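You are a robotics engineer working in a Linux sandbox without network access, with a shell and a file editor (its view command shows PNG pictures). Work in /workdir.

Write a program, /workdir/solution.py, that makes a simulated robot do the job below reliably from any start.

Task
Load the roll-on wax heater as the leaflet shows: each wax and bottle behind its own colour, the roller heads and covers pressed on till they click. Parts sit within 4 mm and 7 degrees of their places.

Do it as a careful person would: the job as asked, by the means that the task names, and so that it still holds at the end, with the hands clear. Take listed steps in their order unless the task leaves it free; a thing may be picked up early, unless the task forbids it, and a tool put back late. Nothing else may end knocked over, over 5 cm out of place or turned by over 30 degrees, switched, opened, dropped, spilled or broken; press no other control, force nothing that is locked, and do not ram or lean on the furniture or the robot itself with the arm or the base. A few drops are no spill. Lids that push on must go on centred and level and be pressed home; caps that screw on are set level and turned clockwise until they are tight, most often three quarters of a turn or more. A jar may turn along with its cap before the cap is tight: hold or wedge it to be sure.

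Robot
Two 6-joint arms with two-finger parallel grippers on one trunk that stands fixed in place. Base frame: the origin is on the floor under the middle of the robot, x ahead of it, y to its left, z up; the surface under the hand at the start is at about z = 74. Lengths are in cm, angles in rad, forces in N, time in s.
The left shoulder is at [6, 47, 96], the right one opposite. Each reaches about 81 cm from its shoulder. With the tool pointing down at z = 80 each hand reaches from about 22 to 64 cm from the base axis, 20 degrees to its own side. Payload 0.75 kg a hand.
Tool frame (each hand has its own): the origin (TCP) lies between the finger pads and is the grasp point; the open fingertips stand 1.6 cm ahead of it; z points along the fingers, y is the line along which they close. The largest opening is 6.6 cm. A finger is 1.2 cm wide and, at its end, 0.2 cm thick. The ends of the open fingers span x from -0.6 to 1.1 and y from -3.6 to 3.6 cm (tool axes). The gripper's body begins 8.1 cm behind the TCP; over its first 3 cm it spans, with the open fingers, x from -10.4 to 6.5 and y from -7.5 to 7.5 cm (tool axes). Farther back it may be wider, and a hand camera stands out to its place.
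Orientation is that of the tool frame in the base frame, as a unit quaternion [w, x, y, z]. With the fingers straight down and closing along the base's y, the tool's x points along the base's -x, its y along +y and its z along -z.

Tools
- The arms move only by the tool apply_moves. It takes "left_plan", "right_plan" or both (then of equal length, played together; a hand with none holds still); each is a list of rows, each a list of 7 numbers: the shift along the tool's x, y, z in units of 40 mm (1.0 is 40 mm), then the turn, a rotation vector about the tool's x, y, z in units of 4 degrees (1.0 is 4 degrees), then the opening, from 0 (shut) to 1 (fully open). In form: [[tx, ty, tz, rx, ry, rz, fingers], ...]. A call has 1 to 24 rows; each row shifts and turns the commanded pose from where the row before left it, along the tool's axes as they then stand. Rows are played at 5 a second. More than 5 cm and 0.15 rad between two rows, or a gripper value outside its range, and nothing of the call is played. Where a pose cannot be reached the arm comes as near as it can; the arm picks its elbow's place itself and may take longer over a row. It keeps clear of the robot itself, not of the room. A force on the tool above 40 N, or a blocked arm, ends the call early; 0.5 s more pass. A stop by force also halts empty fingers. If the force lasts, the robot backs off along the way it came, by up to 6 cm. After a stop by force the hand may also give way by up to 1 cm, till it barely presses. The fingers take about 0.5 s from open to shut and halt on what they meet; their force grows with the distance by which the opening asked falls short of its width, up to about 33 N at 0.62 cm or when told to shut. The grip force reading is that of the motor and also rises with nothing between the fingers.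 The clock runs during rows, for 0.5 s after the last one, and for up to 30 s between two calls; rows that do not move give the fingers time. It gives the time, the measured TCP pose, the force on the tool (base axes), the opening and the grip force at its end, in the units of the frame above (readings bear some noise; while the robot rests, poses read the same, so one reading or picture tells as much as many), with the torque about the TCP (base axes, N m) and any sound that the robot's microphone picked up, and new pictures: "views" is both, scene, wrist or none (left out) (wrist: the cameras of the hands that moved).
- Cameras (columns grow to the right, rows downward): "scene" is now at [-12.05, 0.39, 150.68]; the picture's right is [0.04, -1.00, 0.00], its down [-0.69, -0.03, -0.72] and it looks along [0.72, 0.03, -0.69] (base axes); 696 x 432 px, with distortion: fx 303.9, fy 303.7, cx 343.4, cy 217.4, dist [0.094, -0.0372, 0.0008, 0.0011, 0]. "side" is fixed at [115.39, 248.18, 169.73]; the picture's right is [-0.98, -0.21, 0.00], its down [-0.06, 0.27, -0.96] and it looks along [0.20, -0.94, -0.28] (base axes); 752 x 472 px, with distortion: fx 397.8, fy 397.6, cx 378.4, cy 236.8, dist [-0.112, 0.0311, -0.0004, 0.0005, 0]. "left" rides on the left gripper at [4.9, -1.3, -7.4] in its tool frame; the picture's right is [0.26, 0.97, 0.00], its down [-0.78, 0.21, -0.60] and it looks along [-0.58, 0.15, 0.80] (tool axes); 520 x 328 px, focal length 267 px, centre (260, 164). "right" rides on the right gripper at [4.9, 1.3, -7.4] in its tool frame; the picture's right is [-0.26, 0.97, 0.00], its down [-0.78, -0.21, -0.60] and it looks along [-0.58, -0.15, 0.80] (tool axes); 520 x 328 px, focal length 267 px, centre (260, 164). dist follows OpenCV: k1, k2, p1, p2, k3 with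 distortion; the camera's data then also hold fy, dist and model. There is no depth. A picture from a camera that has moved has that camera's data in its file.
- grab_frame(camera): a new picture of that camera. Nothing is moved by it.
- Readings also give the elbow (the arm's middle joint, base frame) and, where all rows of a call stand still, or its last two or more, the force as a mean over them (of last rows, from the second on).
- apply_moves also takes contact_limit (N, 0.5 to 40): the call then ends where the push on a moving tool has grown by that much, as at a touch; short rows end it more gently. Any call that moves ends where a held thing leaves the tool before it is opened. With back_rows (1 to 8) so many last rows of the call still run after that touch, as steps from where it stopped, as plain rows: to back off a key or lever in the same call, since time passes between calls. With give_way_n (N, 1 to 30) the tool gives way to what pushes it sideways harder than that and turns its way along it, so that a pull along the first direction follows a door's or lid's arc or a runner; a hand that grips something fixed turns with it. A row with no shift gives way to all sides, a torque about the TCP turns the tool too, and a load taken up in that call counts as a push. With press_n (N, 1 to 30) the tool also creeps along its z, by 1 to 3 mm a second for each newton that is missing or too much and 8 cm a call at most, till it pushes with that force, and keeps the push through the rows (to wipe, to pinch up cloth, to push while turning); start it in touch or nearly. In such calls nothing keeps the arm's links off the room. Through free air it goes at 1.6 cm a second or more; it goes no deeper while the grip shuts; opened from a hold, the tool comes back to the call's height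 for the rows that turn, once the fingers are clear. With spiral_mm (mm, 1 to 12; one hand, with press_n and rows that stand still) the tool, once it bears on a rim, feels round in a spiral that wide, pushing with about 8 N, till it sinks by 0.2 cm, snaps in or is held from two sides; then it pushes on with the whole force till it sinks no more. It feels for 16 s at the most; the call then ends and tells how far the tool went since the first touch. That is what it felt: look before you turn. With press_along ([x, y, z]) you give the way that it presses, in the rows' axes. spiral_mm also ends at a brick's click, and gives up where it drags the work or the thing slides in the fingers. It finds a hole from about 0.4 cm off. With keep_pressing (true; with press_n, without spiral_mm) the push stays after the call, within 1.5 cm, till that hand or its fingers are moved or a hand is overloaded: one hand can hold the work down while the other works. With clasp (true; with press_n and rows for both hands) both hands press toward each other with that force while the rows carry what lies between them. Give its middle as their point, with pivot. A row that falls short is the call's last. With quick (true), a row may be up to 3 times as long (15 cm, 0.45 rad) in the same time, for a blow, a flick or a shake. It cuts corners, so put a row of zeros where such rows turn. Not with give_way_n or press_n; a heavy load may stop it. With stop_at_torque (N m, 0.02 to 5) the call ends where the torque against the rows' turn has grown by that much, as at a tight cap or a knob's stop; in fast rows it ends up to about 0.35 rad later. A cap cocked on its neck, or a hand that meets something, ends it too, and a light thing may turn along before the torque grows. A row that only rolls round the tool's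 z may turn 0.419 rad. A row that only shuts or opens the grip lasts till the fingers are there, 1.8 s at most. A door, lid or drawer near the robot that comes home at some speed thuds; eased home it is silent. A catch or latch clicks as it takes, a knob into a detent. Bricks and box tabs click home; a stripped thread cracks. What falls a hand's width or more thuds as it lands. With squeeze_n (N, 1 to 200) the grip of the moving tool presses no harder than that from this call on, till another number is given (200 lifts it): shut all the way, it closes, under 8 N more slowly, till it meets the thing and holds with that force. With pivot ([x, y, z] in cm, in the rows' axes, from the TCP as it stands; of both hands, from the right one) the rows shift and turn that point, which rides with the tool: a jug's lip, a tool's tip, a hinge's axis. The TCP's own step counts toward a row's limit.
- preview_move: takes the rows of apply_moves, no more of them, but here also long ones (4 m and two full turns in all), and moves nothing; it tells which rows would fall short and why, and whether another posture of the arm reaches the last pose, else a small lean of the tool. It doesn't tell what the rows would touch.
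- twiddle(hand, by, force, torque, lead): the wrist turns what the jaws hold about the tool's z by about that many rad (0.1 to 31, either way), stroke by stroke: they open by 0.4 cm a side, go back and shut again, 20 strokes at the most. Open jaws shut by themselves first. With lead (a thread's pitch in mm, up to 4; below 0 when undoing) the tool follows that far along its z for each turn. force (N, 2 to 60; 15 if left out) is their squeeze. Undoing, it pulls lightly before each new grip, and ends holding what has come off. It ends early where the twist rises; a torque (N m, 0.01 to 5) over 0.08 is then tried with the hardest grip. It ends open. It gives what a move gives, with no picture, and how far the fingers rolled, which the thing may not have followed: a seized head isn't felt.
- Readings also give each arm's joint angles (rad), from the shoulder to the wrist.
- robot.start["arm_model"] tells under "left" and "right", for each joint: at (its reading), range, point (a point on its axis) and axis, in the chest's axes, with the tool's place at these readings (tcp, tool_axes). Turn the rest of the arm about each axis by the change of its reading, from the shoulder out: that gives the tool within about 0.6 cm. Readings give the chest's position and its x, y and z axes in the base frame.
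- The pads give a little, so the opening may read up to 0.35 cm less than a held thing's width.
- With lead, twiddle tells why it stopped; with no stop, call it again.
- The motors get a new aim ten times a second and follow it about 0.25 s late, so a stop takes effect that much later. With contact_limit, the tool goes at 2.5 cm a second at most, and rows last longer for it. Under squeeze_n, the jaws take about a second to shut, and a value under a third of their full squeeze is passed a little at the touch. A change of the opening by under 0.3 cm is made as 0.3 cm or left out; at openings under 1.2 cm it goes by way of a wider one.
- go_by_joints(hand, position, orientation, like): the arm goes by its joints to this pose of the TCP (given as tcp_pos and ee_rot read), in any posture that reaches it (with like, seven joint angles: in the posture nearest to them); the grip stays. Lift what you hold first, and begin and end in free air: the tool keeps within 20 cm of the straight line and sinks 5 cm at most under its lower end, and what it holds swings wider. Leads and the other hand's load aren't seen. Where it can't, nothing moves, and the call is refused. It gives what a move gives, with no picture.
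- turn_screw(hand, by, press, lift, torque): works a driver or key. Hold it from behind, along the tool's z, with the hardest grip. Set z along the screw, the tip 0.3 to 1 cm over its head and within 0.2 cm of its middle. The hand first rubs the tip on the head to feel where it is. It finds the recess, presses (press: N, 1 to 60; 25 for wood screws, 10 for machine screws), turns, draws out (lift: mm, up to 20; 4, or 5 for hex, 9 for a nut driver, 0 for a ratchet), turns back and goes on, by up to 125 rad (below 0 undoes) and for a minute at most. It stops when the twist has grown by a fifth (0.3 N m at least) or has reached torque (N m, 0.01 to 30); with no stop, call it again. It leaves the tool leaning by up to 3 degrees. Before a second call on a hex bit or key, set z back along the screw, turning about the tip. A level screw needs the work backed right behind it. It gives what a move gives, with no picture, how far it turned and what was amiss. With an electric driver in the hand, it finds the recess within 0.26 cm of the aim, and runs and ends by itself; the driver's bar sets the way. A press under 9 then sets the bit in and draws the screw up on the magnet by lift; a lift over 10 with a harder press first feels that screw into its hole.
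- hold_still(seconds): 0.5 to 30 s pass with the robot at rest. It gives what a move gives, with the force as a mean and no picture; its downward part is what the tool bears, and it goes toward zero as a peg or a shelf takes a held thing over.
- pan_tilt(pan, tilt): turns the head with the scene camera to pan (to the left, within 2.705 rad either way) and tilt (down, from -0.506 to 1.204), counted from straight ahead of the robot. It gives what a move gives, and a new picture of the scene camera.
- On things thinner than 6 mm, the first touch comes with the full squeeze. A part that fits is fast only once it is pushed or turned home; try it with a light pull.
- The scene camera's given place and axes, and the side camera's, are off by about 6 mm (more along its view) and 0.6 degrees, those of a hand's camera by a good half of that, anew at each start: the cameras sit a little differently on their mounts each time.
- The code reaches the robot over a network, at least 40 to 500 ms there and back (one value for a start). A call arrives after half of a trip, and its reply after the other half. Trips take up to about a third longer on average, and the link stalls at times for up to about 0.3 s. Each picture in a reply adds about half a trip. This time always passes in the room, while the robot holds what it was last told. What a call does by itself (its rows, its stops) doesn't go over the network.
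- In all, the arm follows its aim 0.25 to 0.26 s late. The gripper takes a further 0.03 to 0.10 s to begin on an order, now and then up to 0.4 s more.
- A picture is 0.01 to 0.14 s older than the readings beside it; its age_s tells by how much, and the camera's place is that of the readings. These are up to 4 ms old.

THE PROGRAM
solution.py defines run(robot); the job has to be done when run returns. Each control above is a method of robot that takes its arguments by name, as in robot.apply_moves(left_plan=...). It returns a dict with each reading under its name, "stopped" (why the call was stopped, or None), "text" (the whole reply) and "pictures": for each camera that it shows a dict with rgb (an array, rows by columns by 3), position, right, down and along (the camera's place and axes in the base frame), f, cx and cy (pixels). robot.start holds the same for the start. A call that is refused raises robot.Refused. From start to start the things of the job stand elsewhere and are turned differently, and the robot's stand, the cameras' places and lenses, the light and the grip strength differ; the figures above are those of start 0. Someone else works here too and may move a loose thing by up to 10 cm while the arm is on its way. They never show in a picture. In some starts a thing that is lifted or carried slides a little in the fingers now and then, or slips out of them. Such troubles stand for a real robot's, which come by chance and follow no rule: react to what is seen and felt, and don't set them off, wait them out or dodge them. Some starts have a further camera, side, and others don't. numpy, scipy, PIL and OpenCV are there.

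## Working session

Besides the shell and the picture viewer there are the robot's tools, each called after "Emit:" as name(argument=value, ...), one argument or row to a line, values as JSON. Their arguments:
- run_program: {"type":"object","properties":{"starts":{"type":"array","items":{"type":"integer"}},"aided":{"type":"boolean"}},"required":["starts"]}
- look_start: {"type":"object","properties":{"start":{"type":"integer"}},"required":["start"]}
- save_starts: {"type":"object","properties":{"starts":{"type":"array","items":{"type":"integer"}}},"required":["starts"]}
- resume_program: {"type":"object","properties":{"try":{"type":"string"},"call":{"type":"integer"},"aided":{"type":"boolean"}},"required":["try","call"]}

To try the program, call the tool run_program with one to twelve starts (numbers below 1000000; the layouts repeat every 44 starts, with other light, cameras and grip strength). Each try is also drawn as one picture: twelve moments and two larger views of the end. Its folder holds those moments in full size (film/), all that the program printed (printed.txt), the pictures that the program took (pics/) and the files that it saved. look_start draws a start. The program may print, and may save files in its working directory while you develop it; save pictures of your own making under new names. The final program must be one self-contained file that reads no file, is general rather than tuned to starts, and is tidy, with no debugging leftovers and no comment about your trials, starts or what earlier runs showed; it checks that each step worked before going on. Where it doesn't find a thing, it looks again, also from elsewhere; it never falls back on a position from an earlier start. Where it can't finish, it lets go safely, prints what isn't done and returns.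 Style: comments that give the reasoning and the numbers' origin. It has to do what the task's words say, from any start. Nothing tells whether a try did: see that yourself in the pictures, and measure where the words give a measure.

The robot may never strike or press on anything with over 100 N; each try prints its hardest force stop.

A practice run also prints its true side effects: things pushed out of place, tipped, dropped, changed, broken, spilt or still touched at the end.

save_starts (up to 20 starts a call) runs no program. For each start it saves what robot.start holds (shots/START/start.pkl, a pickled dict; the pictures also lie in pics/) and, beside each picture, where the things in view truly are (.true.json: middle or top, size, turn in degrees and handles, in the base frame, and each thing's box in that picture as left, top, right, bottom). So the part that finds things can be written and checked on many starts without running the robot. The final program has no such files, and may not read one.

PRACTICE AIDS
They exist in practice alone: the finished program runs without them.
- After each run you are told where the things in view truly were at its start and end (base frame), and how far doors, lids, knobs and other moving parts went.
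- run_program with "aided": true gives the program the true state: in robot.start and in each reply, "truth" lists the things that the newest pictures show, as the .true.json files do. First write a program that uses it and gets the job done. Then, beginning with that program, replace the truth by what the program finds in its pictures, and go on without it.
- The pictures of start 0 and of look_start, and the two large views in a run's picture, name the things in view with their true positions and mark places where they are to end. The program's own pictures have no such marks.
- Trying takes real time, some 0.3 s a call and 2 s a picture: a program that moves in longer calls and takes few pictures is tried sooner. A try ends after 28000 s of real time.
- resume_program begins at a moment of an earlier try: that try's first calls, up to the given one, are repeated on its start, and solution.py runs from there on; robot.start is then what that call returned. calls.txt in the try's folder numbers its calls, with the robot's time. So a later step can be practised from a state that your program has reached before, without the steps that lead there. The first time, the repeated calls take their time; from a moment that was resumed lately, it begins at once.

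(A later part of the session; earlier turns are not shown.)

```bash
cd /workdir && cat src/d_arm.py src/e_eye.py src/f_table.py
```

```text
# -------------------------------------------------------------------- arms
DOWN = np.diag([-1.0, 1.0, -1.0])
WIDEST = 6.6


class Trouble(Exception):
    """A step did not go as it should."""


class Contact(Trouble):
    """A move was ended by the force on the tool."""


class Arm:
    """One arm. Poses given to it are true ones; it allows for the errors of its readings.

    Joints, in rad: waist, upper arm from the vertical, bend of the elbow, forearm roll, wrist
    pitch, tool roll. The last three meet in one point, so the joints follow in closed form."""
    # The ranges of robot.start["arm_model"] with a margin. Below 25 degrees of bend the elbow is
    # too near its full stretch, and below 20 degrees of pitch the two rolls fall in line.
    LOWEST = np.radians([-120, -60, 25, -165, 20, -168])
    HIGHEST = np.radians([120, 78, 150, 165, 122, 168])
    # Friction holds each joint this far short of its command (rad, going down and going up),
    # and the motors give way by this stiffness (N cm per rad). Both are read off the readings.
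    LAG = np.array([[-2, -14, -7, -3, -3, -4], [2, 7, 6, 3, 4, 4]]) / 1000
    STIFFNESS = np.array([60, 240, 220, 25, 110, 10]) * 100.0
    # The longest step of a row (cm, rad): within the limits of apply_moves, and gentle to a load.
    STRIDE, SWING = 3.0, 0.12

    def __init__(self, robot, name):
        self.robot, self.name = robot, name
        self.side = 1 if name == "left" else -1
        model = robot.start["arm_model"][name]
        points = np.array(model["point"] + [model["tcp"]]) + robot.start["chest position"]
        self.shoulder = points[1]
        self.upper, self.fore, self.hand = np.linalg.norm(np.diff(points[[1, 3, 5, 7]], axis=0), axis=1)
        self.note(robot.start)
        self.command = self.aim = self.read
        self.fingers, self.clicked = 1.0, False
        self.lag, self.trim, self.trimmed = np.zeros(6), np.zeros(6), 0
        self.error = (np.zeros(3), np.eye(3))
        self.errors = [(self.joints(self.read), self.error)]

    def note(self, reply):
        w, x, y, z = reply[self.name + "_ee_rot"]
        self.read = Pose(reply[self.name + "_tcp_pos"], Rotation.from_quat([x, y, z, w]).as_matrix())
        self.width = reply[self.name + "_opening"]
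        self.force = np.array(reply[self.name + "_force"], float)

    def wrist(self, pose):
        return pose.p - self.hand * pose.R[:, 2]

    def joints(self, pose):
        way = self.wrist(pose) - self.shoulder
        span = np.linalg.norm(way)
        waist, slope = np.arctan2(way[1], way[0]), np.arccos(way[2] / span)
        upper, fore = (slope + s * np.arccos(min((a * a + span * span - b * b) / (2 * a * span), 1))
                       for s, a, b in ((-1, self.upper, self.fore), (1, self.fore, self.upper)))
        wrist = Rotation.from_euler("ZY", [waist, fore]).inv() * Rotation.from_matrix(pose.R)
        return np.r_[waist, upper, fore - upper, wrist.as_euler("ZYZ")]

    def forward(self, q):
        """The tool's pose at these joints, and how its twist follows from their changes."""
        upper, fore = Rotation.from_euler("ZY", [[q[0], q[1]], [q[0], q[1] + q[2]]]).as_matrix()
        R = fore @ Rotation.from_euler("ZYZ", q[3:]).as_matrix()
        elbow = self.shoulder + self.upper * upper[:, 2]
        wrist = elbow + self.fore * fore[:, 2]
        tool = Pose(wrist + self.hand * R[:, 2], R)
        axes = np.array([EZ, upper[:, 1], upper[:, 1], fore[:, 2], fore @ (-np.sin(q[3]), np.cos(q[3]), 0), R[:, 2]])
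        levers = tool.p - np.array([self.shoulder, self.shoulder, elbow, wrist, wrist, wrist])
        return tool, np.c_[axes, np.cross(axes, levers)].T

    def leeway(self, pose):
        """How many degrees are left at this true pose to the joint that is nearest to its limit."""
        q = self.joints(self.as_read(pose))
        return np.degrees(np.minimum(q - self.LOWEST, self.HIGHEST - q).min())

    def reaches(self, pose, spare=0.0):
        return self.leeway(pose) > spare

    def recalled(self, pose):
        """The readings' error (shift, turn in tool axes) as seen in the likest posture; newer wins."""
        q = self.joints(pose)
        ages = np.arange(len(self.errors))[::-1]
        gaps = [np.linalg.norm(q - known) for known, _ in self.errors] + 0.15 * ages / (ages + 5.0)
        return self.errors[np.argmin(gaps)][1]

    def learn(self, view):
        """Keeps the error of the readings that a fitted picture of this hand shows."""
        self.error = (view.frame.p - view.read.p, view.read.R.T @ view.frame.R)
        self.errors.append((self.joints(view.read), self.error))

    def as_true(self, pose):
        return Pose(pose.p + self.error[0], pose.R @ self.error[1])

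    def as_read(self, pose, error=None):
        shift, twist = error or self.error
        return Pose(pose.p - shift, pose.R @ twist.T)

    @property
    def pose(self):
        return self.as_true(self.read)

    def between(self, a, b, stride):
        """Poses from a to b. The wrist goes straight, which keeps it within reach; the tool turns
        as it would by even steps of the joints, which keeps those within their ranges."""
        qa, qb, wa, wb = self.joints(a), self.joints(b), self.wrist(a), self.wrist(b)
        turning = np.linalg.norm(b.twist_from(a)[:3]) > 0.5 or np.abs(qb - qa).max() > 2.5
        for count in range(1, 200):
            poses = [a]
            for s in np.arange(1, count + 1) / count:
                R = self.forward(qa + s * (qb - qa))[0].R if turning else a.moved(s * b.twist_from(a)).R
                poses.append(Pose(wa + s * (wb - wa) + self.hand * R[:, 2], R))
            steps = np.array([n.twist_from(m) for m, n in zip(poses, poses[1:])])
            if np.all(np.linalg.norm(steps.reshape(-1, 2, 3), axis=2) <= (self.SWING, stride)):
                return poses[1:]

    def play(self, commands, still=0, **options):
        """Commands these poses row by row and rests for `still` rows. Gives the last reply."""
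        path = [self.command, *commands]
        path += path[-1:] * still
        rows = [[*map(float, np.r_[step.p, np.degrees(rotvec(step.R))] / 4), float(self.fingers)]
                for step in (a.inverse() * b for a, b in itertools.pairwise(path))]
        self.command, views = path[-1], options.pop("views", "none")
        for first in range(0, len(rows), 24):
            reply = self.robot.apply_moves(**{self.name + "_plan": rows[first:first + 24]}, **options,
                                           views=views if first + 24 >= len(rows) else "none")
            self.note(reply)
            self.clicked |= any(word in str(reply.get("heard")) for word in ("snap", "click"))
            if reply["stopped"] or "out of reach" in reply["text"]:
                why = reply["stopped"] or "out of reach"
                # A call that ends early leaves the command where the tool is, or level with it on its way.
                self.command = self.aim = self.read
                row = re.search(r"row (\d+).*on the row's line", why)
                if row and commands:
                    last = min(first + int(row[1]), len(commands))
                    way = unit(path[last].p - path[last - 1].p)
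                    self.command = path[last].shifted(way * (way @ (self.read.p - path[last].p)))
                raise (Contact if "force" in why else Trouble)(f"the {self.name} arm: {why.split(';')[0]}")
        return reply

    def lead(self, start, aim, push=(0, 0, 0)):
        """The command that brings the tool from `start` to `aim` against the joints' friction,
        and there pushes with the force `push` (N, base axes).

        A joint with less than one step of its encoder to go (1.5 mrad) keeps its present lead."""
        q = self.joints(aim)
        way = q - self.joints(start)
        self.lag = np.select([way < -0.0015, way > 0.0015], self.LAG, self.lag)
        give = self.forward(q)[1][3:].T @ push / self.STIFFNESS
        return self.forward(q + self.lag + give)[0].moved(self.trim)

    def go(self, *poses, stride=STRIDE, push=(0, 0, 0), **options):
        """Moves through these true poses, to within a few millimetres."""
        aims = [self.as_read(pose) for pose in poses]
        if not all(self.reaches(pose, -4) for pose in poses):
            raise Trouble(f"a pose is beyond the {self.name} arm's reach")
        if np.linalg.norm(aims[-1].p - self.read.p) > 12:
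            self.trim, self.trimmed = np.zeros(6), 0
        commands = [self.command]
        for aim in aims:
            start = ([self.aim] + self.between(self.aim, aim, stride))[-2]
            commands += self.between(commands[-1], self.lead(start, aim, push), stride)
            self.aim = aim
        return self.play(commands[1:], still=1, **options)

    def meets(self, *poses, **options):
        """Moves like `go`; gives whether a force ended the move."""
        try:
            self.go(*poses, **options)
        except Contact:
            return True
        return False

    def run_up(self, pose, heading):
        """Poses by which every joint comes to `pose` from the side that it leaves behind when the
        tool goes on along `heading`. So its friction and its play act alike each time."""
        q = self.joints(pose)
        onward = np.r_[np.sign(self.joints(pose.shifted(heading)) - q)[:5], 1]
        back = self.forward(q - onward * (0.004, 0.016, 0.012, 0.005, 0.006, 0.025))[0]
        return back, back, pose

    def settle(self, pose, heading, times=1, **options):
        """Comes to a pose in free air so many times, and trims away the mean of the misses.

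        Each call ends about 1 mm and 0.3 degrees off by chance, so a later miss counts for less."""
        for count in range(times):
            reply = self.go(*self.run_up(pose, heading), stride=1.0, **(options if count == times - 1 else {}))
            self.trim = self.trim + self.aim.twist_from(self.read) / (self.trimmed + 1.3)
            self.trimmed = min(self.trimmed + 1, 2)
        return reply

    def pulled_in(self, pose):
        """The pose, shifted level toward the shoulder as far as the arm's length asks."""
        for _ in range(40):
            if self.joints(self.as_read(pose))[2] > self.LOWEST[2] + 0.05:
                break
            pose = pose.shifted(0.5 * unit((self.shoulder - self.wrist(pose)) * (1, 1, 0)))
        return pose

    def grip(self, width, **options):
        """Sets the opening (cm) and waits for the fingers."""
        self.fingers = np.clip(width / WIDEST, 0, 1)
        return self.play([], still=3, **options)


# ------------------------------------------------------------------- hands
class Hand(Arm):
    """An arm with its camera and with what it holds (`hold` is that part's pose in the tool)."""
    FOREARM = block_shape((7, 7, 33))

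    def __init__(self, robot, name):
        super().__init__(robot, name)
        self.mount = self.held = self.hold = self.across = None

    @property
    def grips(self):
        """Whether the opening is the width `across` the part; the pads give by up to 0.35 cm."""
        return -0.5 < self.width - self.across < 0.25 and self.width < WIDEST - 0.1

    def calibrate(self, picture):
        """Finds how the camera really sits on the hand, from the outline of the open fingers."""
        view = View(picture, self.read, sigmas(0.4, 0.4, 0.35, 0.5))
        view.prior, view.mount, results = view.mount, Pose(), []
        fingers = Body(finger_outline(), Pose())
        # The camera is 9 cm from the fingers: 3 mm along its view shift each of them by 3 pixels.
        for depth in np.linspace(-1.2, 1.2, 9):
            view.frame = view.prior.shifted(depth * view.prior.R[:, 2])
            lock(view, [fingers], reach=1.2, rolls=[0])
            fit([view], [fingers], blurs=(2, 1.3, 0.8))
            results.append((fingers.support, view.frame))
        self.mount_support, self.mount = max(results, key=lambda r: r[0])

    def view(self, reply=None):
        """The hand camera's picture in a reply, or a new one."""
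        picture = (reply or self.robot.grab_frame(camera=self.name))["pictures"][self.name]
        # The readings are off by degrees, but they place the TCP to 2 or 3 mm.
        view = View(picture, self.read, sigmas(3, 3, 0.25, 0.25))
        view.mount, view.watching = self.mount, False
        view.frame, view.prior = self.pose, Pose(self.read.p, self.pose.R)
        covered = sum(view.patch(view.frame.carry([c for z in (1.7, -5) for c in finger_corners(self.width, side, z)]))
                      for side in (-1, 1))
        view.free = cv2.dilate(covered, np.ones((7, 7), np.uint8)) == 0
        return view

    def aimed(self, target, azimuth, elevation, distance, below=0):
        """The pose whose camera looks at the target toward this azimuth, from this far above.

        The target then lies `below` degrees from the picture's middle, away from the fingers."""
        ray = turn(EZ, azimuth) @ turn(EY, elevation) @ EX
        # The camera's axis is tipped 36 degrees from the tool's z. It sits to one side: a nearly
        # level ray passes midway between the fingers if it is turned by 9 degrees.
        aside = 9 * self.side * (elevation < 50)
        R = turn(EZ, azimuth - aside) @ turn(EY, elevation - below - 54) @ DOWN
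        return Pose(target - distance * ray - R @ self.mount.p, R)

    def bodies(self, pose=None, width=None):
        """The gripper, the forearm and what is held, as they stand now or would at this pose."""
        pose = pose or self.pose
        q = self.joints(pose)
        fore = Rotation.from_euler("ZY", [q[0], q[1] + q[2]]).as_matrix()
        bodies = [Body(gripper_shape(round(width or self.width, 1)), pose),
                  Body(self.FOREARM, Pose(self.wrist(pose) - self.fore * fore[:, 2], fore))]
        return bodies + ([Body(self.held.shape, pose * self.hold)] if self.held else [])


# ------------------------------------------------------------------ the table
class Kind:
    """A kind of part. Heights count from its foot.

    tips: how far down the fingertips come. They take it across its thickness, and stay above
    what receives it.
    rest: how high it sits on what receives it. entry: how far above that it first meets it.
    over: how far above that it is clear of all that it has to pass on the way."""

    def __init__(self, name, shape, tips, rest, entry, over=0, clicks=False):
        self.name, self.shape, self.tips, self.rest = name, shape, tips, rest
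        self.entry, self.over, self.clicks, self.thickness = entry, max(over, entry), clicks, shape.size[1]
        # The fingers thicken outward, so among neighbours they open by no more than 9 mm a side.
        self.opening = self.thickness + 1.8
        self.yaws = range(0, 360, 30 if shape.round else 180)

    @lru_cache(maxsize=None)
    def grip(self, yaw, tilt, tip=0):
        """The tool in the part's frame: tilted about the line of closing, tipped across it."""
        R = turn(EZ, yaw) @ turn(EX, tip) @ turn(EY, tilt) @ DOWN
        return Pose((0, 0, self.tips - fingertip(turn(EY, tilt) @ DOWN)[2]), R)


class Seat:
    """A place in or on a receiver: the dock, or the part in the seat `below`.

    It is filled only once that seat is, and the one that it shuts in (`after`)."""

    def __init__(self, name, kind, below=None, at=(0, 0), after=None):
        self.name, self.kind, self.below, self.after = name, kind, below, after or below
        self.offset, self.part, self.done = Pose((*at, kind.rest)), None, False
        self.foot = self.offset.p + (below.foot if below else 0)
        # Of the work on it: the hand, its turn at the seat, and the other hand's poses for watching.
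        self.hand = self.attitude = self.posts = None


def leaflet():
    """All seats in the leaflet's order. Within a step, the parts nearer in their tray come first."""
    piece = Kind("hand piece", piece_shape(), 5.0, PLATE, RIM - PLATE)
    head = Kind("roller head", head_shape(), 0.3, 9.8, 1.0, clicks=True)
    cover = Kind("cover", cover_shape(), 3.0, 7.8, 0.7, over=5.4, clicks=True)
    pieces = {wax: Seat(f"{wax} hand piece", piece, at=SOCKETS[wax]) for wax in WAXES}
    cartridges = {wax: Seat(f"{wax} cartridge", Kind("cartridge", cartridge_shape(wax), 8.4, FLOOR, 8.5 - FLOOR),
                            pieces[wax]) for wax in ("aloe", "honey", "rose")}
    heads = {wax: Seat(f"{wax} roller head", head, cartridges[wax]) for wax in WAXES[::-1]}
    covers = [Seat(f"{wax} cover", cover, pieces[wax], after=heads[wax]) for wax in WAXES[::-1]]
    bottles = [Seat(f"{colour} bottle", Kind("bottle", bottle_shape(colour), 4.2, PLATE, RIM - PLATE), at=at)
               for colour, at in RINGS.items()]
    return [*pieces.values(), *cartridges.values(), *heads.values(), *covers, *bottles]


class Table:
    """What stands where, and the ways of the hands through it."""
    # The robot's own plinth, as measured in the pictures, and the height of the trays' rims.
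    PLINTH = Body(block_shape((8, 130, 9.3)), Pose((13, 0, TABLE)))
    RIMS = TABLE + 1.2

    def __init__(self, robot):
        self.robot = robot
        self.hands = [Hand(robot, name) for name in ("left", "right")]
        for hand in self.hands:
            hand.calibrate(robot.start["pictures"][hand.name])
        self.seats, self.loose, self.dock, self.aisle = leaflet(), [], None, 0

    def other(self, hand):
        return self.hands[hand is self.hands[0]]

    @property
    def loaded(self):
        """The dock and the parts on it."""
        return ([self.dock] if self.dock else []) + [seat.part for seat in self.seats if seat.part]

    def things(self, *without):
        return [body for body in self.loaded + self.loose if body not in without]

    def place_of(self, seat):
        return (seat.below.part if seat.below else self.dock).pose * seat.offset

    def room(self, hand, pose, others=None):
        """How far a hand at this pose is from all things and from the other hand, or from `others`."""
        own = hand.bodies(pose)
        others = self.other(hand).bodies() if others is None else others
        lowest = min(body.pose.carry(body.shape.hull)[:, 2].min() for body in own)
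        return gap(own, [*self.things(), self.PLINTH, *others], min(lowest - self.RIMS, 5))

    def raised(self, hand, pose, room, way=EZ, others=()):
        """The pose, moved along `way` till the hand has this much room."""
        for height in np.arange(0, 22, 0.5):
            higher = hand.pulled_in(pose.shifted(height * way))
            if self.room(hand, higher, others) >= room:
                break
        return higher

    def travel(self, hand, goal, **options):
        """Brings a hand to a pose in free air, by the least detour that keeps 2.5 cm from everything.

        A detour goes up, or to the hand's own side, which is away from the other hand."""
        hand.error = hand.recalled(goal)
        start, goal = hand.as_true(hand.aim), hand.pulled_in(goal)
        least = min(2.5, self.room(hand, start) - 0.2, self.room(hand, goal) - 0.2)
        routes = []
        for rise, aside in [(None, 0), *sorted(itertools.product((0, 3, 6, 10, 15), (0, 4, 9)), key=sum)]:
            route = [goal]
            if rise is not None:
                top = max(start.p[2], goal.p[2]) + rise
                route[:0] = [hand.pulled_in(pose.shifted((0, aside * hand.side, top - pose.p[2]))) for pose in (start, goal)]
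            if not all(hand.reaches(pose, -3) for pose in route):
                continue
            spare = 0
            for pose in (pose for a, b in zip([start] + route, route) for pose in hand.between(a, b, 2.5)):
                # Only the first and last 4 cm may be as tight as the ends are.
                at_end = min(np.linalg.norm(pose.p - end.p) for end in (start, goal)) < 4
                spare = min(spare, self.room(hand, pose) - (least if at_end else 2.5))
                if spare < -1.2:
                    break
            routes.append((spare, route))
            if spare == 0:
                break
        spare, route = max(routes, key=lambda r: r[0], default=(-np.inf, None))
        if spare < -1.2:
            raise Trouble(f"the {hand.name} hand has no free way")
        return hand.go(*route, **options)

    def park(self, hand):
        """Beside its own shoulder a hand is out of the other's way and of the head camera's view."""
        place = Pose((24, 52 * hand.side, 100), DOWN)
        if np.linalg.norm(hand.pose.p - place.p) > 3:
            self.travel(hand, place)
```

```bash
cd /workdir && cat src/c_seek.py src/g_survey.py src/h_dock.py
```

```text
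def attitudes(shape, step, fallen):
    """The ways that a shape can stand, or also lie, at yaws `step` degrees apart."""
    upright = [turn(EZ, yaw) for yaw in range(0, 1 if shape.round else 180, step)]
    return upright + [turn(EZ, yaw) @ R for R in shape.rests[1:] for yaw in range(0, 360, step) if fallen]


def seeds(view, shape, centre, reach, fallen):
    """Places on the table that cover all where the picture has the shape's colours."""
    shifts = grid(EX, EY, reach, 0.7)
    # Beyond the work area lie the leaflet and the floor, whose colours are those of the parts.
    shifts = shifts[np.all((centre + shifts >= AREA[0]) & (centre + shifts <= AREA[1]), axis=1)]
    scores = np.zeros(len(shifts))
    for R in attitudes(shape, 45, fallen) if len(shifts) else ():
        rows = np.c_[shape.resting(R, centre).carry(shape.spots[:, :3]), shape.spots[:, 3], np.ones(len(shape.spots))]
        scores = np.maximum(scores, look_up(view, view.colour_maps, rows, shifts))
    places = []
    while len(places) < 20 and scores.max(initial=0) > 0.35:
        best = shifts[np.argmax(scores)]
        places.append(centre + best)
        scores[np.linalg.norm(shifts - best, axis=1) < 3] = 0
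    return places


def seek(view, shape, poses, reach, screens=(), spread=sigmas(0.7, 8, 1.0, 0.1), tries=1):
    """The best of these poses of a shape, shifted level by up to `reach`: a fitted, rated body."""
    guesses = [Body(shape, pose, spread) for pose in poses]
    distance = np.linalg.norm(guesses[0].middle - view.camera.p)
    small = view.reduced(distance)
    shifts = grid(EX, EY, reach, 1.5 * distance / small.focal[0])
    for body in guesses:
        edges, colours = scan(small, [body], [body, *screens], shifts, least=0.4)
        best = np.argmax(edges + 0.6 * colours)
        body.pose = body.prior = body.pose.shifted(shifts[best])
        body.score = edges[best] + 0.6 * colours[best]
    guesses = sorted(guesses, key=lambda b: -b.score)[:tries]
    for body in guesses:
        still = copy.copy(view)
        still.prior, still.spread = view.frame, sigmas(0.01, 0.01, 0.01, 0.01)
        fit([still], [body], screens, (2.5, 1.6, 1.0) if small.width == view.width else (4, 2.5, 1.6, 1.0))
        rate(view, body, screens)
    return max(guesses, key=lambda b: b.score)


def examine(views, shape, place, screens):
    """The best pose near a place for a part that may have fallen over, or be propped on a rim."""
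    loose = sigmas(4, 8, 1.0, 0.4)

    def judged(pose):
        body, trials = Body(shape, pose, loose), [copy.copy(view) for view in views]
        for trial in trials:
            lock(trial, [body], screens, reach=1.5, rolls=[0], tries=1)
        fit(trials, [body], screens, (2, 1.3, 1))
        body.real = all([rate(trial, body, screens) for trial in trials])
        return body

    found = [judged(seek(view, shape, [shape.resting(turn(EZ, yaw) @ R, place) for yaw in range(0, 360, 15)],
                         3.5, screens, loose, 3).pose) for view in views for R in shape.rests]
    return max(found, key=merit)


def refind(view, bodies, screens, spread, reach=2.5, tries=6):
    """Fits standing bodies, whose places are some cm off together, and a view that leans by degrees.

    From above, a part is a nest of like rectangles that a fit easily mistakes for each other. So
    it starts from several guesses, and that one wins whose edges are there most and missed least."""
    start, guesses = view.frame, []
    distance = min(np.linalg.norm(b.middle - view.camera.p) for b in bodies)
    shifts = grid(EX, EY, reach, 1.5 * distance / view.reduced(distance).focal[0])
    for lean, yaw in itertools.product(((0, 0), (3, 0), (-3, 0), (0, 3), (0, -3)), (0, 3.5, -3.5)):
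        view.frame = start.moved(np.r_[np.radians([*lean, yaw]), 0, 0, 0])
        edges, colours = scan(view.reduced(distance), bodies, [*bodies, *screens], shifts, least=0.4)
        best = np.argmax(edges + 0.3 * colours)
        guesses.append((edges[best] + 0.3 * colours[best], view.frame, shifts[best]))
    results = []
    for _, view.frame, shift in sorted(guesses, key=lambda g: -g[0])[:tries]:
        seen = [Body(b.shape, b.pose.shifted(shift), spread) for b in bodies]
        fit([view], seen, screens, (5, 3.5, 2.3, 1.5, 1))
        results.append((sum(map(merit, seen)), view.frame, seen))
    _, view.frame, seen = max(results, key=lambda r: r[0])
    for _ in range(2):
        for k, body in enumerate(seen):
            if body.support < 0.75:
                poses = [Pose(body.pose.p, turn(EZ, yaw) @ body.pose.R) for yaw in (0, -5, 5)]
                again = seek(view, body.shape, poses, 1.5, [*seen[:k], *seen[k + 1:], *screens])
                again.spread = spread
                seen[k] = max(body, again, key=merit)
        fit([view], seen, screens, (2.3, 1.5, 1, 0.8))
    for k, body in enumerate(seen):
        rate(view, body, [*seen[:k], *seen[k + 1:], *screens])
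    return seen


def rate(view, body, screens):
    """Leaves on a fitted body a score, and `real`: whether both its edges and colours are there."""
    small = view.reduced(np.linalg.norm(body.middle - view.camera.p))
    body.edges, body.colours = (s[0] for s in scan(small, [body], [body, *screens], np.zeros((1, 3))))
    # A corner of a thing matches by chance more easily than the whole of it.
    body.score = (body.edges + 0.5 * body.colours) * body.shown / (body.shown + 12)
    body.real = body.score > 0.45 and body.edges > 0.25 and body.colours > 0.3
    return body.real


def detect(view, shapes, centre, reach, known=(), fallen=False):
    """All things of these shapes that stand, or also lie, within reach of a place; best first.

    What mostly shares its pixels, or its ground, with a better or known thing is a part of that."""
    kept, taken = [], np.zeros_like(view.free, np.uint8)
    for body in known:
        taken |= view.patch(body.corners)

    def best_at(shape, place):
        poses = [shape.resting(R, np.r_[place[:2], centre[2]]) for R in attitudes(shape, 15, fallen)]
        return seek(view, shape, poses, 2.8, [*known, *kept], tries=3 if fallen else 1)

    found = [best_at(shape, place) for shape in shapes for place in seeds(view, shape, centre, reach, fallen)]
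    for body in sorted(found, key=lambda b: -b.score):
        if body.score < 0.35 or any(clash(body, other) for other in [*kept, *known]):
            continue
        if (view.patch(body.corners) & taken).any():
            # The things found since may hide a part of this one.
            body = best_at(body.shape, body.middle)
        own = view.patch(body.corners) * view.free
        if body.real and (own & taken).sum() < 0.7 * own.sum() \
                and not any(clash(body, other) for other in [*kept, *known]):
            kept.append(body)
            taken |= own
    return kept


def clash(a, b):
    """Whether two resting bodies are nearer than real things can be, give or take a centimetre."""
    outlines = [cv2.convexHull(np.float32(x.corners[:, :2])) for x in (a, b)]
    return cv2.intersectConvexConvex(*outlines)[0] > min(map(cv2.contourArea, outlines)) / 4 \
        or np.linalg.norm((a.middle - b.middle)[:2]) < (a.shape.size[1] + b.shape.size[1]) / 2 + 0.6


class Surveyor(Table):
    """Finds the dock and the loose parts."""
    STANDING = sigmas(0.2, 10, 2, 0.1)

    def find_dock(self):
        """The head camera shows the whole table, and the dock is large enough for it."""
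        for hand in self.hands:
            self.park(hand)
        shape = dock_shape([(seat.kind.shape, seat.foot) for seat in self.seats if seat.part])
        for pan, tilt in ((0, 0.9), (0.2, 1.05), (-0.2, 0.75)):
            picture = self.robot.pan_tilt(pan=pan, tilt=tilt)["pictures"]["scene"]
            view = View(picture, Pose(picture["position"]), sigmas(0.6, 0.6, 0.6, 0.6))
            tries = [seek(view, shape, [standing(x, y, TABLE, yaw) for yaw in range(0, 360, 6)], 15)
                     for x in (32, 52) for y in (-8, 12)]
            dock = max(tries, key=lambda body: body.edges + 0.3 * body.colours)
            if dock.support > 0.5 and dock.edges > 0.2:
                return self.move_load(standing(*dock.pose.p[:2], TABLE, dock.pose.yaw))
        raise Trouble("the dock is not to be seen")

    def move_load(self, pose):
        """Takes note that the dock, with all that is on it, now stands at this pose."""
        self.dock = self.dock or Body(dock_shape(), pose)
        change = pose * self.dock.pose.inverse()
        for body in self.loaded:
            body.pose = body.prior = change * body.pose

    def missing(self):
        """For each shape, how many loose parts the open seats still ask for."""
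        wanted = Counter(seat.kind.shape for seat in self.seats if not seat.part)
        return wanted - Counter(body.shape for body in self.loose)

    def survey(self):
        """Finds the loose parts.

        From the head, parts in a row hide each other, so the hands look down on them: at places
        13 cm apart, which is the width of the view between the fingers. If that leaves parts
        missing or faint, they look again from between these places, and at the table's near half."""
        found = []
        for x, first, azimuth in ((55, 5, 0), (58, 11, 12), (40, 2, -12), (30, 22, 0)):
            for hand in self.hands:
                for y in range(first, 56, 13):
                    target = np.array([x, y * hand.side + 2, TRAY + 4])
                    pose = hand.pulled_in(hand.aimed(target, azimuth * hand.side, 66, 32))
                    found += self.look_down(hand, self.raised(hand, pose, 3))
                self.park(hand)
            self.loose = []
            for body in sorted(found, key=lambda b: -b.score):
                if self.missing()[body.shape] and not any(clash(body, other) for other in self.things()):
                    self.loose.append(body)
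            if not self.missing() and min(body.score for body in self.loose) > 0.58:
                break
        # The dock stands in an aisle between the two trays.
        ys = np.array([body.pose.p[1] for body in self.loose]) - self.dock.pose.p[1]
        self.aisle = self.dock.pose.p[1] + (ys[ys > 0].min(initial=32) + ys[ys < 0].max(initial=-32)) / 2

    def look_down(self, hand, pose):
        """The loose parts in a picture from this pose, placed by what it shows of the hand's errors."""
        view = hand.view(self.travel(hand, pose, views="wrist"))
        anchors = []
        if Trace(view, self.dock, self.loaded).weight.sum() > 100:
            if lock(view, self.loaded, reach=4) > 0.55:
                anchors = [Body(self.dock.shape, self.dock.pose, sigmas(0.1, 0.7, 0.8, 0.05))]
            else:
                view.frame = view.prior
        shapes = {seat.kind.shape: None for seat in self.seats if not seat.part}
        middle = view.ground(view.centre, TRAY)[0]
        for _ in range(2):
            before = view.frame
            found = detect(view, shapes, middle, 30, self.loaded)
            for body in found:
                body.spread = self.STANDING
            # That the parts stand upright on one level shows how the hand truly leans.
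            fit([view], found + anchors, blurs=(3, 2, 1.3, 1))
            if np.linalg.norm(view.frame.twist_from(before)[:3]) < np.radians(1.5):
                break
        if anchors or len(found) >= 3:
            hand.learn(view)
        return found

    def confirm(self, hand, reply, part):
        """Brings a loose part and its neighbours up to date, or marks those astray that have gone."""
        view = hand.view(reply)
        group = [body for body in self.loose if body is part or np.linalg.norm(body.pose.p - part.pose.p) < 16
                 and Trace(view, body, self.things()).weight.sum() > 12]
        seen = refind(view, group, self.things(*group), self.STANDING)
        found = seen[group.index(part)].real
        for old, new in zip(group, seen):
            # A neighbour may be half hidden, so it takes more to call it gone.
            old.astray = not new.real and (old is part or new.shown > 30 and new.score < 0.3)
            if found and new.real:
                old.pose = old.prior = new.pose
        if any(body.astray for body in group):
            raise Trouble("a part is no longer where it was")
        hand.learn(view)

    def find_strays(self, wanted):
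        """Looks for each part that has gone astray, and for one of the wanted shape if none is known."""
        for stray in [body for body in self.loose if body.astray]:
            self.search(stray)
        if not any(body.shape is wanted for body in self.loose):
            self.search(Body(wanted, Pose((45, self.aisle, TABLE))))

    def search(self, stray):
        """Looks over the table for a part in any attitude, beginning where it was last."""
        if stray in self.loose:
            self.loose.remove(stray)
        last = stray.middle[:2]
        places = sorted(itertools.product((25, 40, 55, 66), range(-52, 53, 13)), key=lambda p: np.linalg.norm(p - last))
        tried = []
        for x, y in [last, *places]:
            hand = self.hands[int(y < 0)]
            self.park(self.other(hand))
            hand.fingers = 1
            pose = self.raised(hand, hand.pulled_in(hand.aimed(np.array([x, y, TRAY + 2]), 0, 70, 31, 5)), 3)
            if not hand.reaches(pose):
                continue
            view = self.righted(hand, self.travel(hand, pose, views="wrist"))
            for guess in detect(view, [stray.shape], view.ground(view.centre, TABLE + 0.2)[0], 26, self.things(), True):
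                if all(np.linalg.norm(guess.middle - place) > 2.5 for place in tried):
                    tried.append(guess.middle)
                    part = self.inspect(hand, guess, stray)
                    if part:
                        return self.loose.append(part)

    def righted(self, hand, reply):
        """A picture of this hand, set right by the known things if it shows enough of them."""
        view = hand.view(reply)
        known = [body for body in self.things() if not body.astray and Trace(view, body, self.things()).weight.sum() > 15]
        if len(known) > 1 or self.dock in known:
            if lock(view, known, self.things(*known), reach=3.5) > 0.55:
                hand.learn(view)
                view.prior, view.spread = view.frame, sigmas(1, 1, 0.25, 0.25)
            else:
                view.frame = view.prior
        return view

    def inspect(self, hand, guess, stray):
        """The part that two close pictures from different sides show at this guess, or None."""
        views, target, guess.astray = [], guess.middle, True
        facing = np.degrees(np.arctan2(*(target - hand.shoulder)[1::-1]))
        self.loose.append(guess)
        try:
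            for side in (1, -1):
                for off, elevation in itertools.product((45, 30, 15, 0), (55, 45, 35)):
                    pose = hand.aimed(target, facing + side * off, elevation, 17 + guess.shape.size[2] / 2, 8)
                    pose = self.raised(hand, pose, 2.5, unit(pose.carry(hand.mount.p) - target))
                    if hand.reaches(pose, 2) and np.linalg.norm(pose.carry(hand.mount.p) - target) < 27:
                        views.append(self.righted(hand, self.travel(hand, pose, views="wrist")))
                        break
        finally:
            self.loose.remove(guess)
        part = views and examine(views, guess.shape, np.r_[target[:2], TABLE + 0.2], self.things())
        if not part or not part.real or any(clash(part, other) for other in self.things()):
            return None
        if part.shape.clear and part.pose.R[:, 2] @ stray.pose.R[:, 2] < 0:
            # A cover looks the same from both ends, so what was last known of it decides.
            part.pose = part.pose * Pose(part.shape.size[2] * EZ, turn(EX, 180))
        return part


class Docker(Surveyor):
    """Brings the dock to where both arms reach all of it from above, its labels toward the robot."""
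    HOME = standing(28, 0, TABLE, -90)

    def dock_way(self, straight):
        """Poses 2 cm or 8 degrees apart: `straight` cm toward the robot, on to the middle between
        the trays' near ends, where there is room to turn, round, and home."""
        here = self.dock.pose
        x, y = here.p[:2]
        stops = [(x, y, here.yaw)]
        yaw = here.yaw + wrap(self.HOME.yaw - here.yaw)
        if x > 32:
            stops += [(max(x - straight, min(41, x)), y, here.yaw), (min(41, x), self.aisle, here.yaw),
                      (min(41, x), self.aisle, yaw), (28, self.aisle, yaw)]
        stops = np.array(stops + [(*self.HOME.p[:2], yaw)])
        way = [here]
        for a, b in zip(stops, stops[1:]):
            count = int(np.linalg.norm((b - a) / (2, 2, 8)) + 0.9)
            way += [standing(*stop[:2], TABLE, stop[2]) for stop in np.linspace(a, b, count + 1)[1:]]
        return way

    def dock_plan(self, hands):
        """The hand and the grip on a socket that leave the least of the way: (hand, grip, poses).

        Turning the dock by an outer socket would pry the fingers open, so those only tow it."""
        options = []
        for straight, hand, wax, yaw, tilt, tip in itertools.product(
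                (0, 9), hands, WAXES, (0, 180), (0, -12, 12, -24, 24, -35, 35), (0, -8, 8)):
            grip = Pose((*SOCKETS[wax], RIM + 0.2 + 0.006 * abs(tilt)),
                        turn(EZ, yaw) @ turn(EX, tip) @ turn(EY, tilt) @ DOWN)
            # Tilted far toward its long side, the gripper would come down on the dock.
            if grip.R[2, 0] > 0.45 or not hand.reaches(self.dock.pose * grip, 5):
                continue
            way, poses = self.dock_way(straight), []
            for pose in way:
                tool = pose * grip
                if not hand.reaches(tool, 5) or gap(hand.bodies(tool), [*self.loose, self.PLINTH], 1.5) < 1.5 \
                        or poses and np.abs(hand.joints(tool) - hand.joints(poses[-1] * grip)).max() > 0.6 \
                        or wax != "rose" and (len(poses) > 6 or abs(wrap(pose.yaw - way[0].yaw)) > 1):
                    break
                poses.append(pose)
            if len(poses) > min(2, len(way) - 1):
                cost = len(way) - len(poses) + 0.05 * abs(tilt) + 0.4 * abs(tip) + 0.3 * straight + 2 * (wax != "rose")
                options.append((cost, hand, grip, poses))
        if not options:
            raise Trouble("the dock is out of reach")
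        return min(options, key=lambda o: o[0])[1:]

    def sight_dock(self, hand, reply):
        """Whether this hand's picture shows the dock where it is thought to be; refines both."""
        view = hand.view(reply)
        if lock(view, self.loaded, self.loose, reach=3.5) < 0.5:
            return False
        seen = Body(self.dock.shape, self.dock.pose, sigmas(0.05, 1.0, 1.2, 0.03))
        fit([view], [seen], self.things(self.dock), (1.6, 1, 0.8))
        self.move_load(seen.pose)
        hand.learn(view)
        return True

    def locate_dock(self):
        """The head camera places the dock to a centimetre; a hand above it does so to 3 mm."""
        for hand in (hand for hand in self.hands if not hand.held):
            self.park(self.other(hand))
            hand.fingers = 1
            above = self.dock.pose * Pose((-11 * hand.side, 0, RIM + 4), turn(EZ, 90 - 90 * hand.side) @ DOWN)
            if self.sight_dock(hand, self.travel(hand, self.raised(hand, above, 3), views="wrist")):
                return
        raise Trouble("the hands do not see the dock")

    def slide_dock(self):
        """The dock is heavier than a hand's payload, so it is slid, with a part of its weight lifted."""
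        for _ in range(8):
            miss = self.HOME.twist_from(self.dock.pose)
            if np.linalg.norm(miss[3:5]) < 2 and abs(miss[2]) < np.radians(6):
                return self.locate_dock()
            hand, grip, _ = self.dock_plan(self.hands)
            self.park(self.other(hand))
            above = self.raised(hand, (self.dock.pose * grip).shifted(10 * EZ), 3)
            try:
                if self.sight_dock(hand, self.travel(hand, above, views="wrist")):
                    self.drag_dock(hand)
            except Trouble as trouble:
                print(trouble)
            self.find_dock()
        raise Trouble("the dock could not be brought within reach")

    def drag_dock(self, hand):
        _, grip, way = self.dock_plan([hand])
        way = [way[0].inverse() * pose for pose in way]
        above = self.raised(hand, (self.dock.pose * grip).shifted(4.5 * EZ), 2.0)
        if not self.sight_dock(hand, self.travel(hand, above, views="wrist")):
            return
        # The socket is 4.92 cm across: the open fingers clear it by 8 mm a side.
        way = [self.dock.pose * pose for pose in way]
        hand.settle(hand.pulled_in((way[0] * grip).shifted(2.5 * EZ)), -EZ)
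        try:
            hand.go(way[0] * grip, stride=1.0)
            hand.grip(0, squeeze_n=200)
            if abs(hand.width - 4.9) > 0.45:
                raise Trouble("the fingers missed the dock's socket")
            # The closing fingers have squared the hand. A command 1.8 cm higher lifts some 10 N.
            grip = Pose(grip.p, (way[0].inverse() * hand.pose).R)
            way = way[:1] + list(itertools.takewhile(lambda pose: hand.reaches(pose * grip, -2), way[1:]))
            lift = 1.0 if grip.p[0] else 1.8
            hand.go(*[(pose * grip).shifted(lift * EZ) for pose in way], stride=1.5)
            hand.go(way[-1] * grip, stride=0.6)
        finally:
            hand.grip(WIDEST)
            left = hand.pose * grip.inverse()
            self.move_load(standing(*left.p[:2], TABLE, left.yaw))
            hand.go(hand.pulled_in(hand.pose.shifted(7 * EZ)))
```

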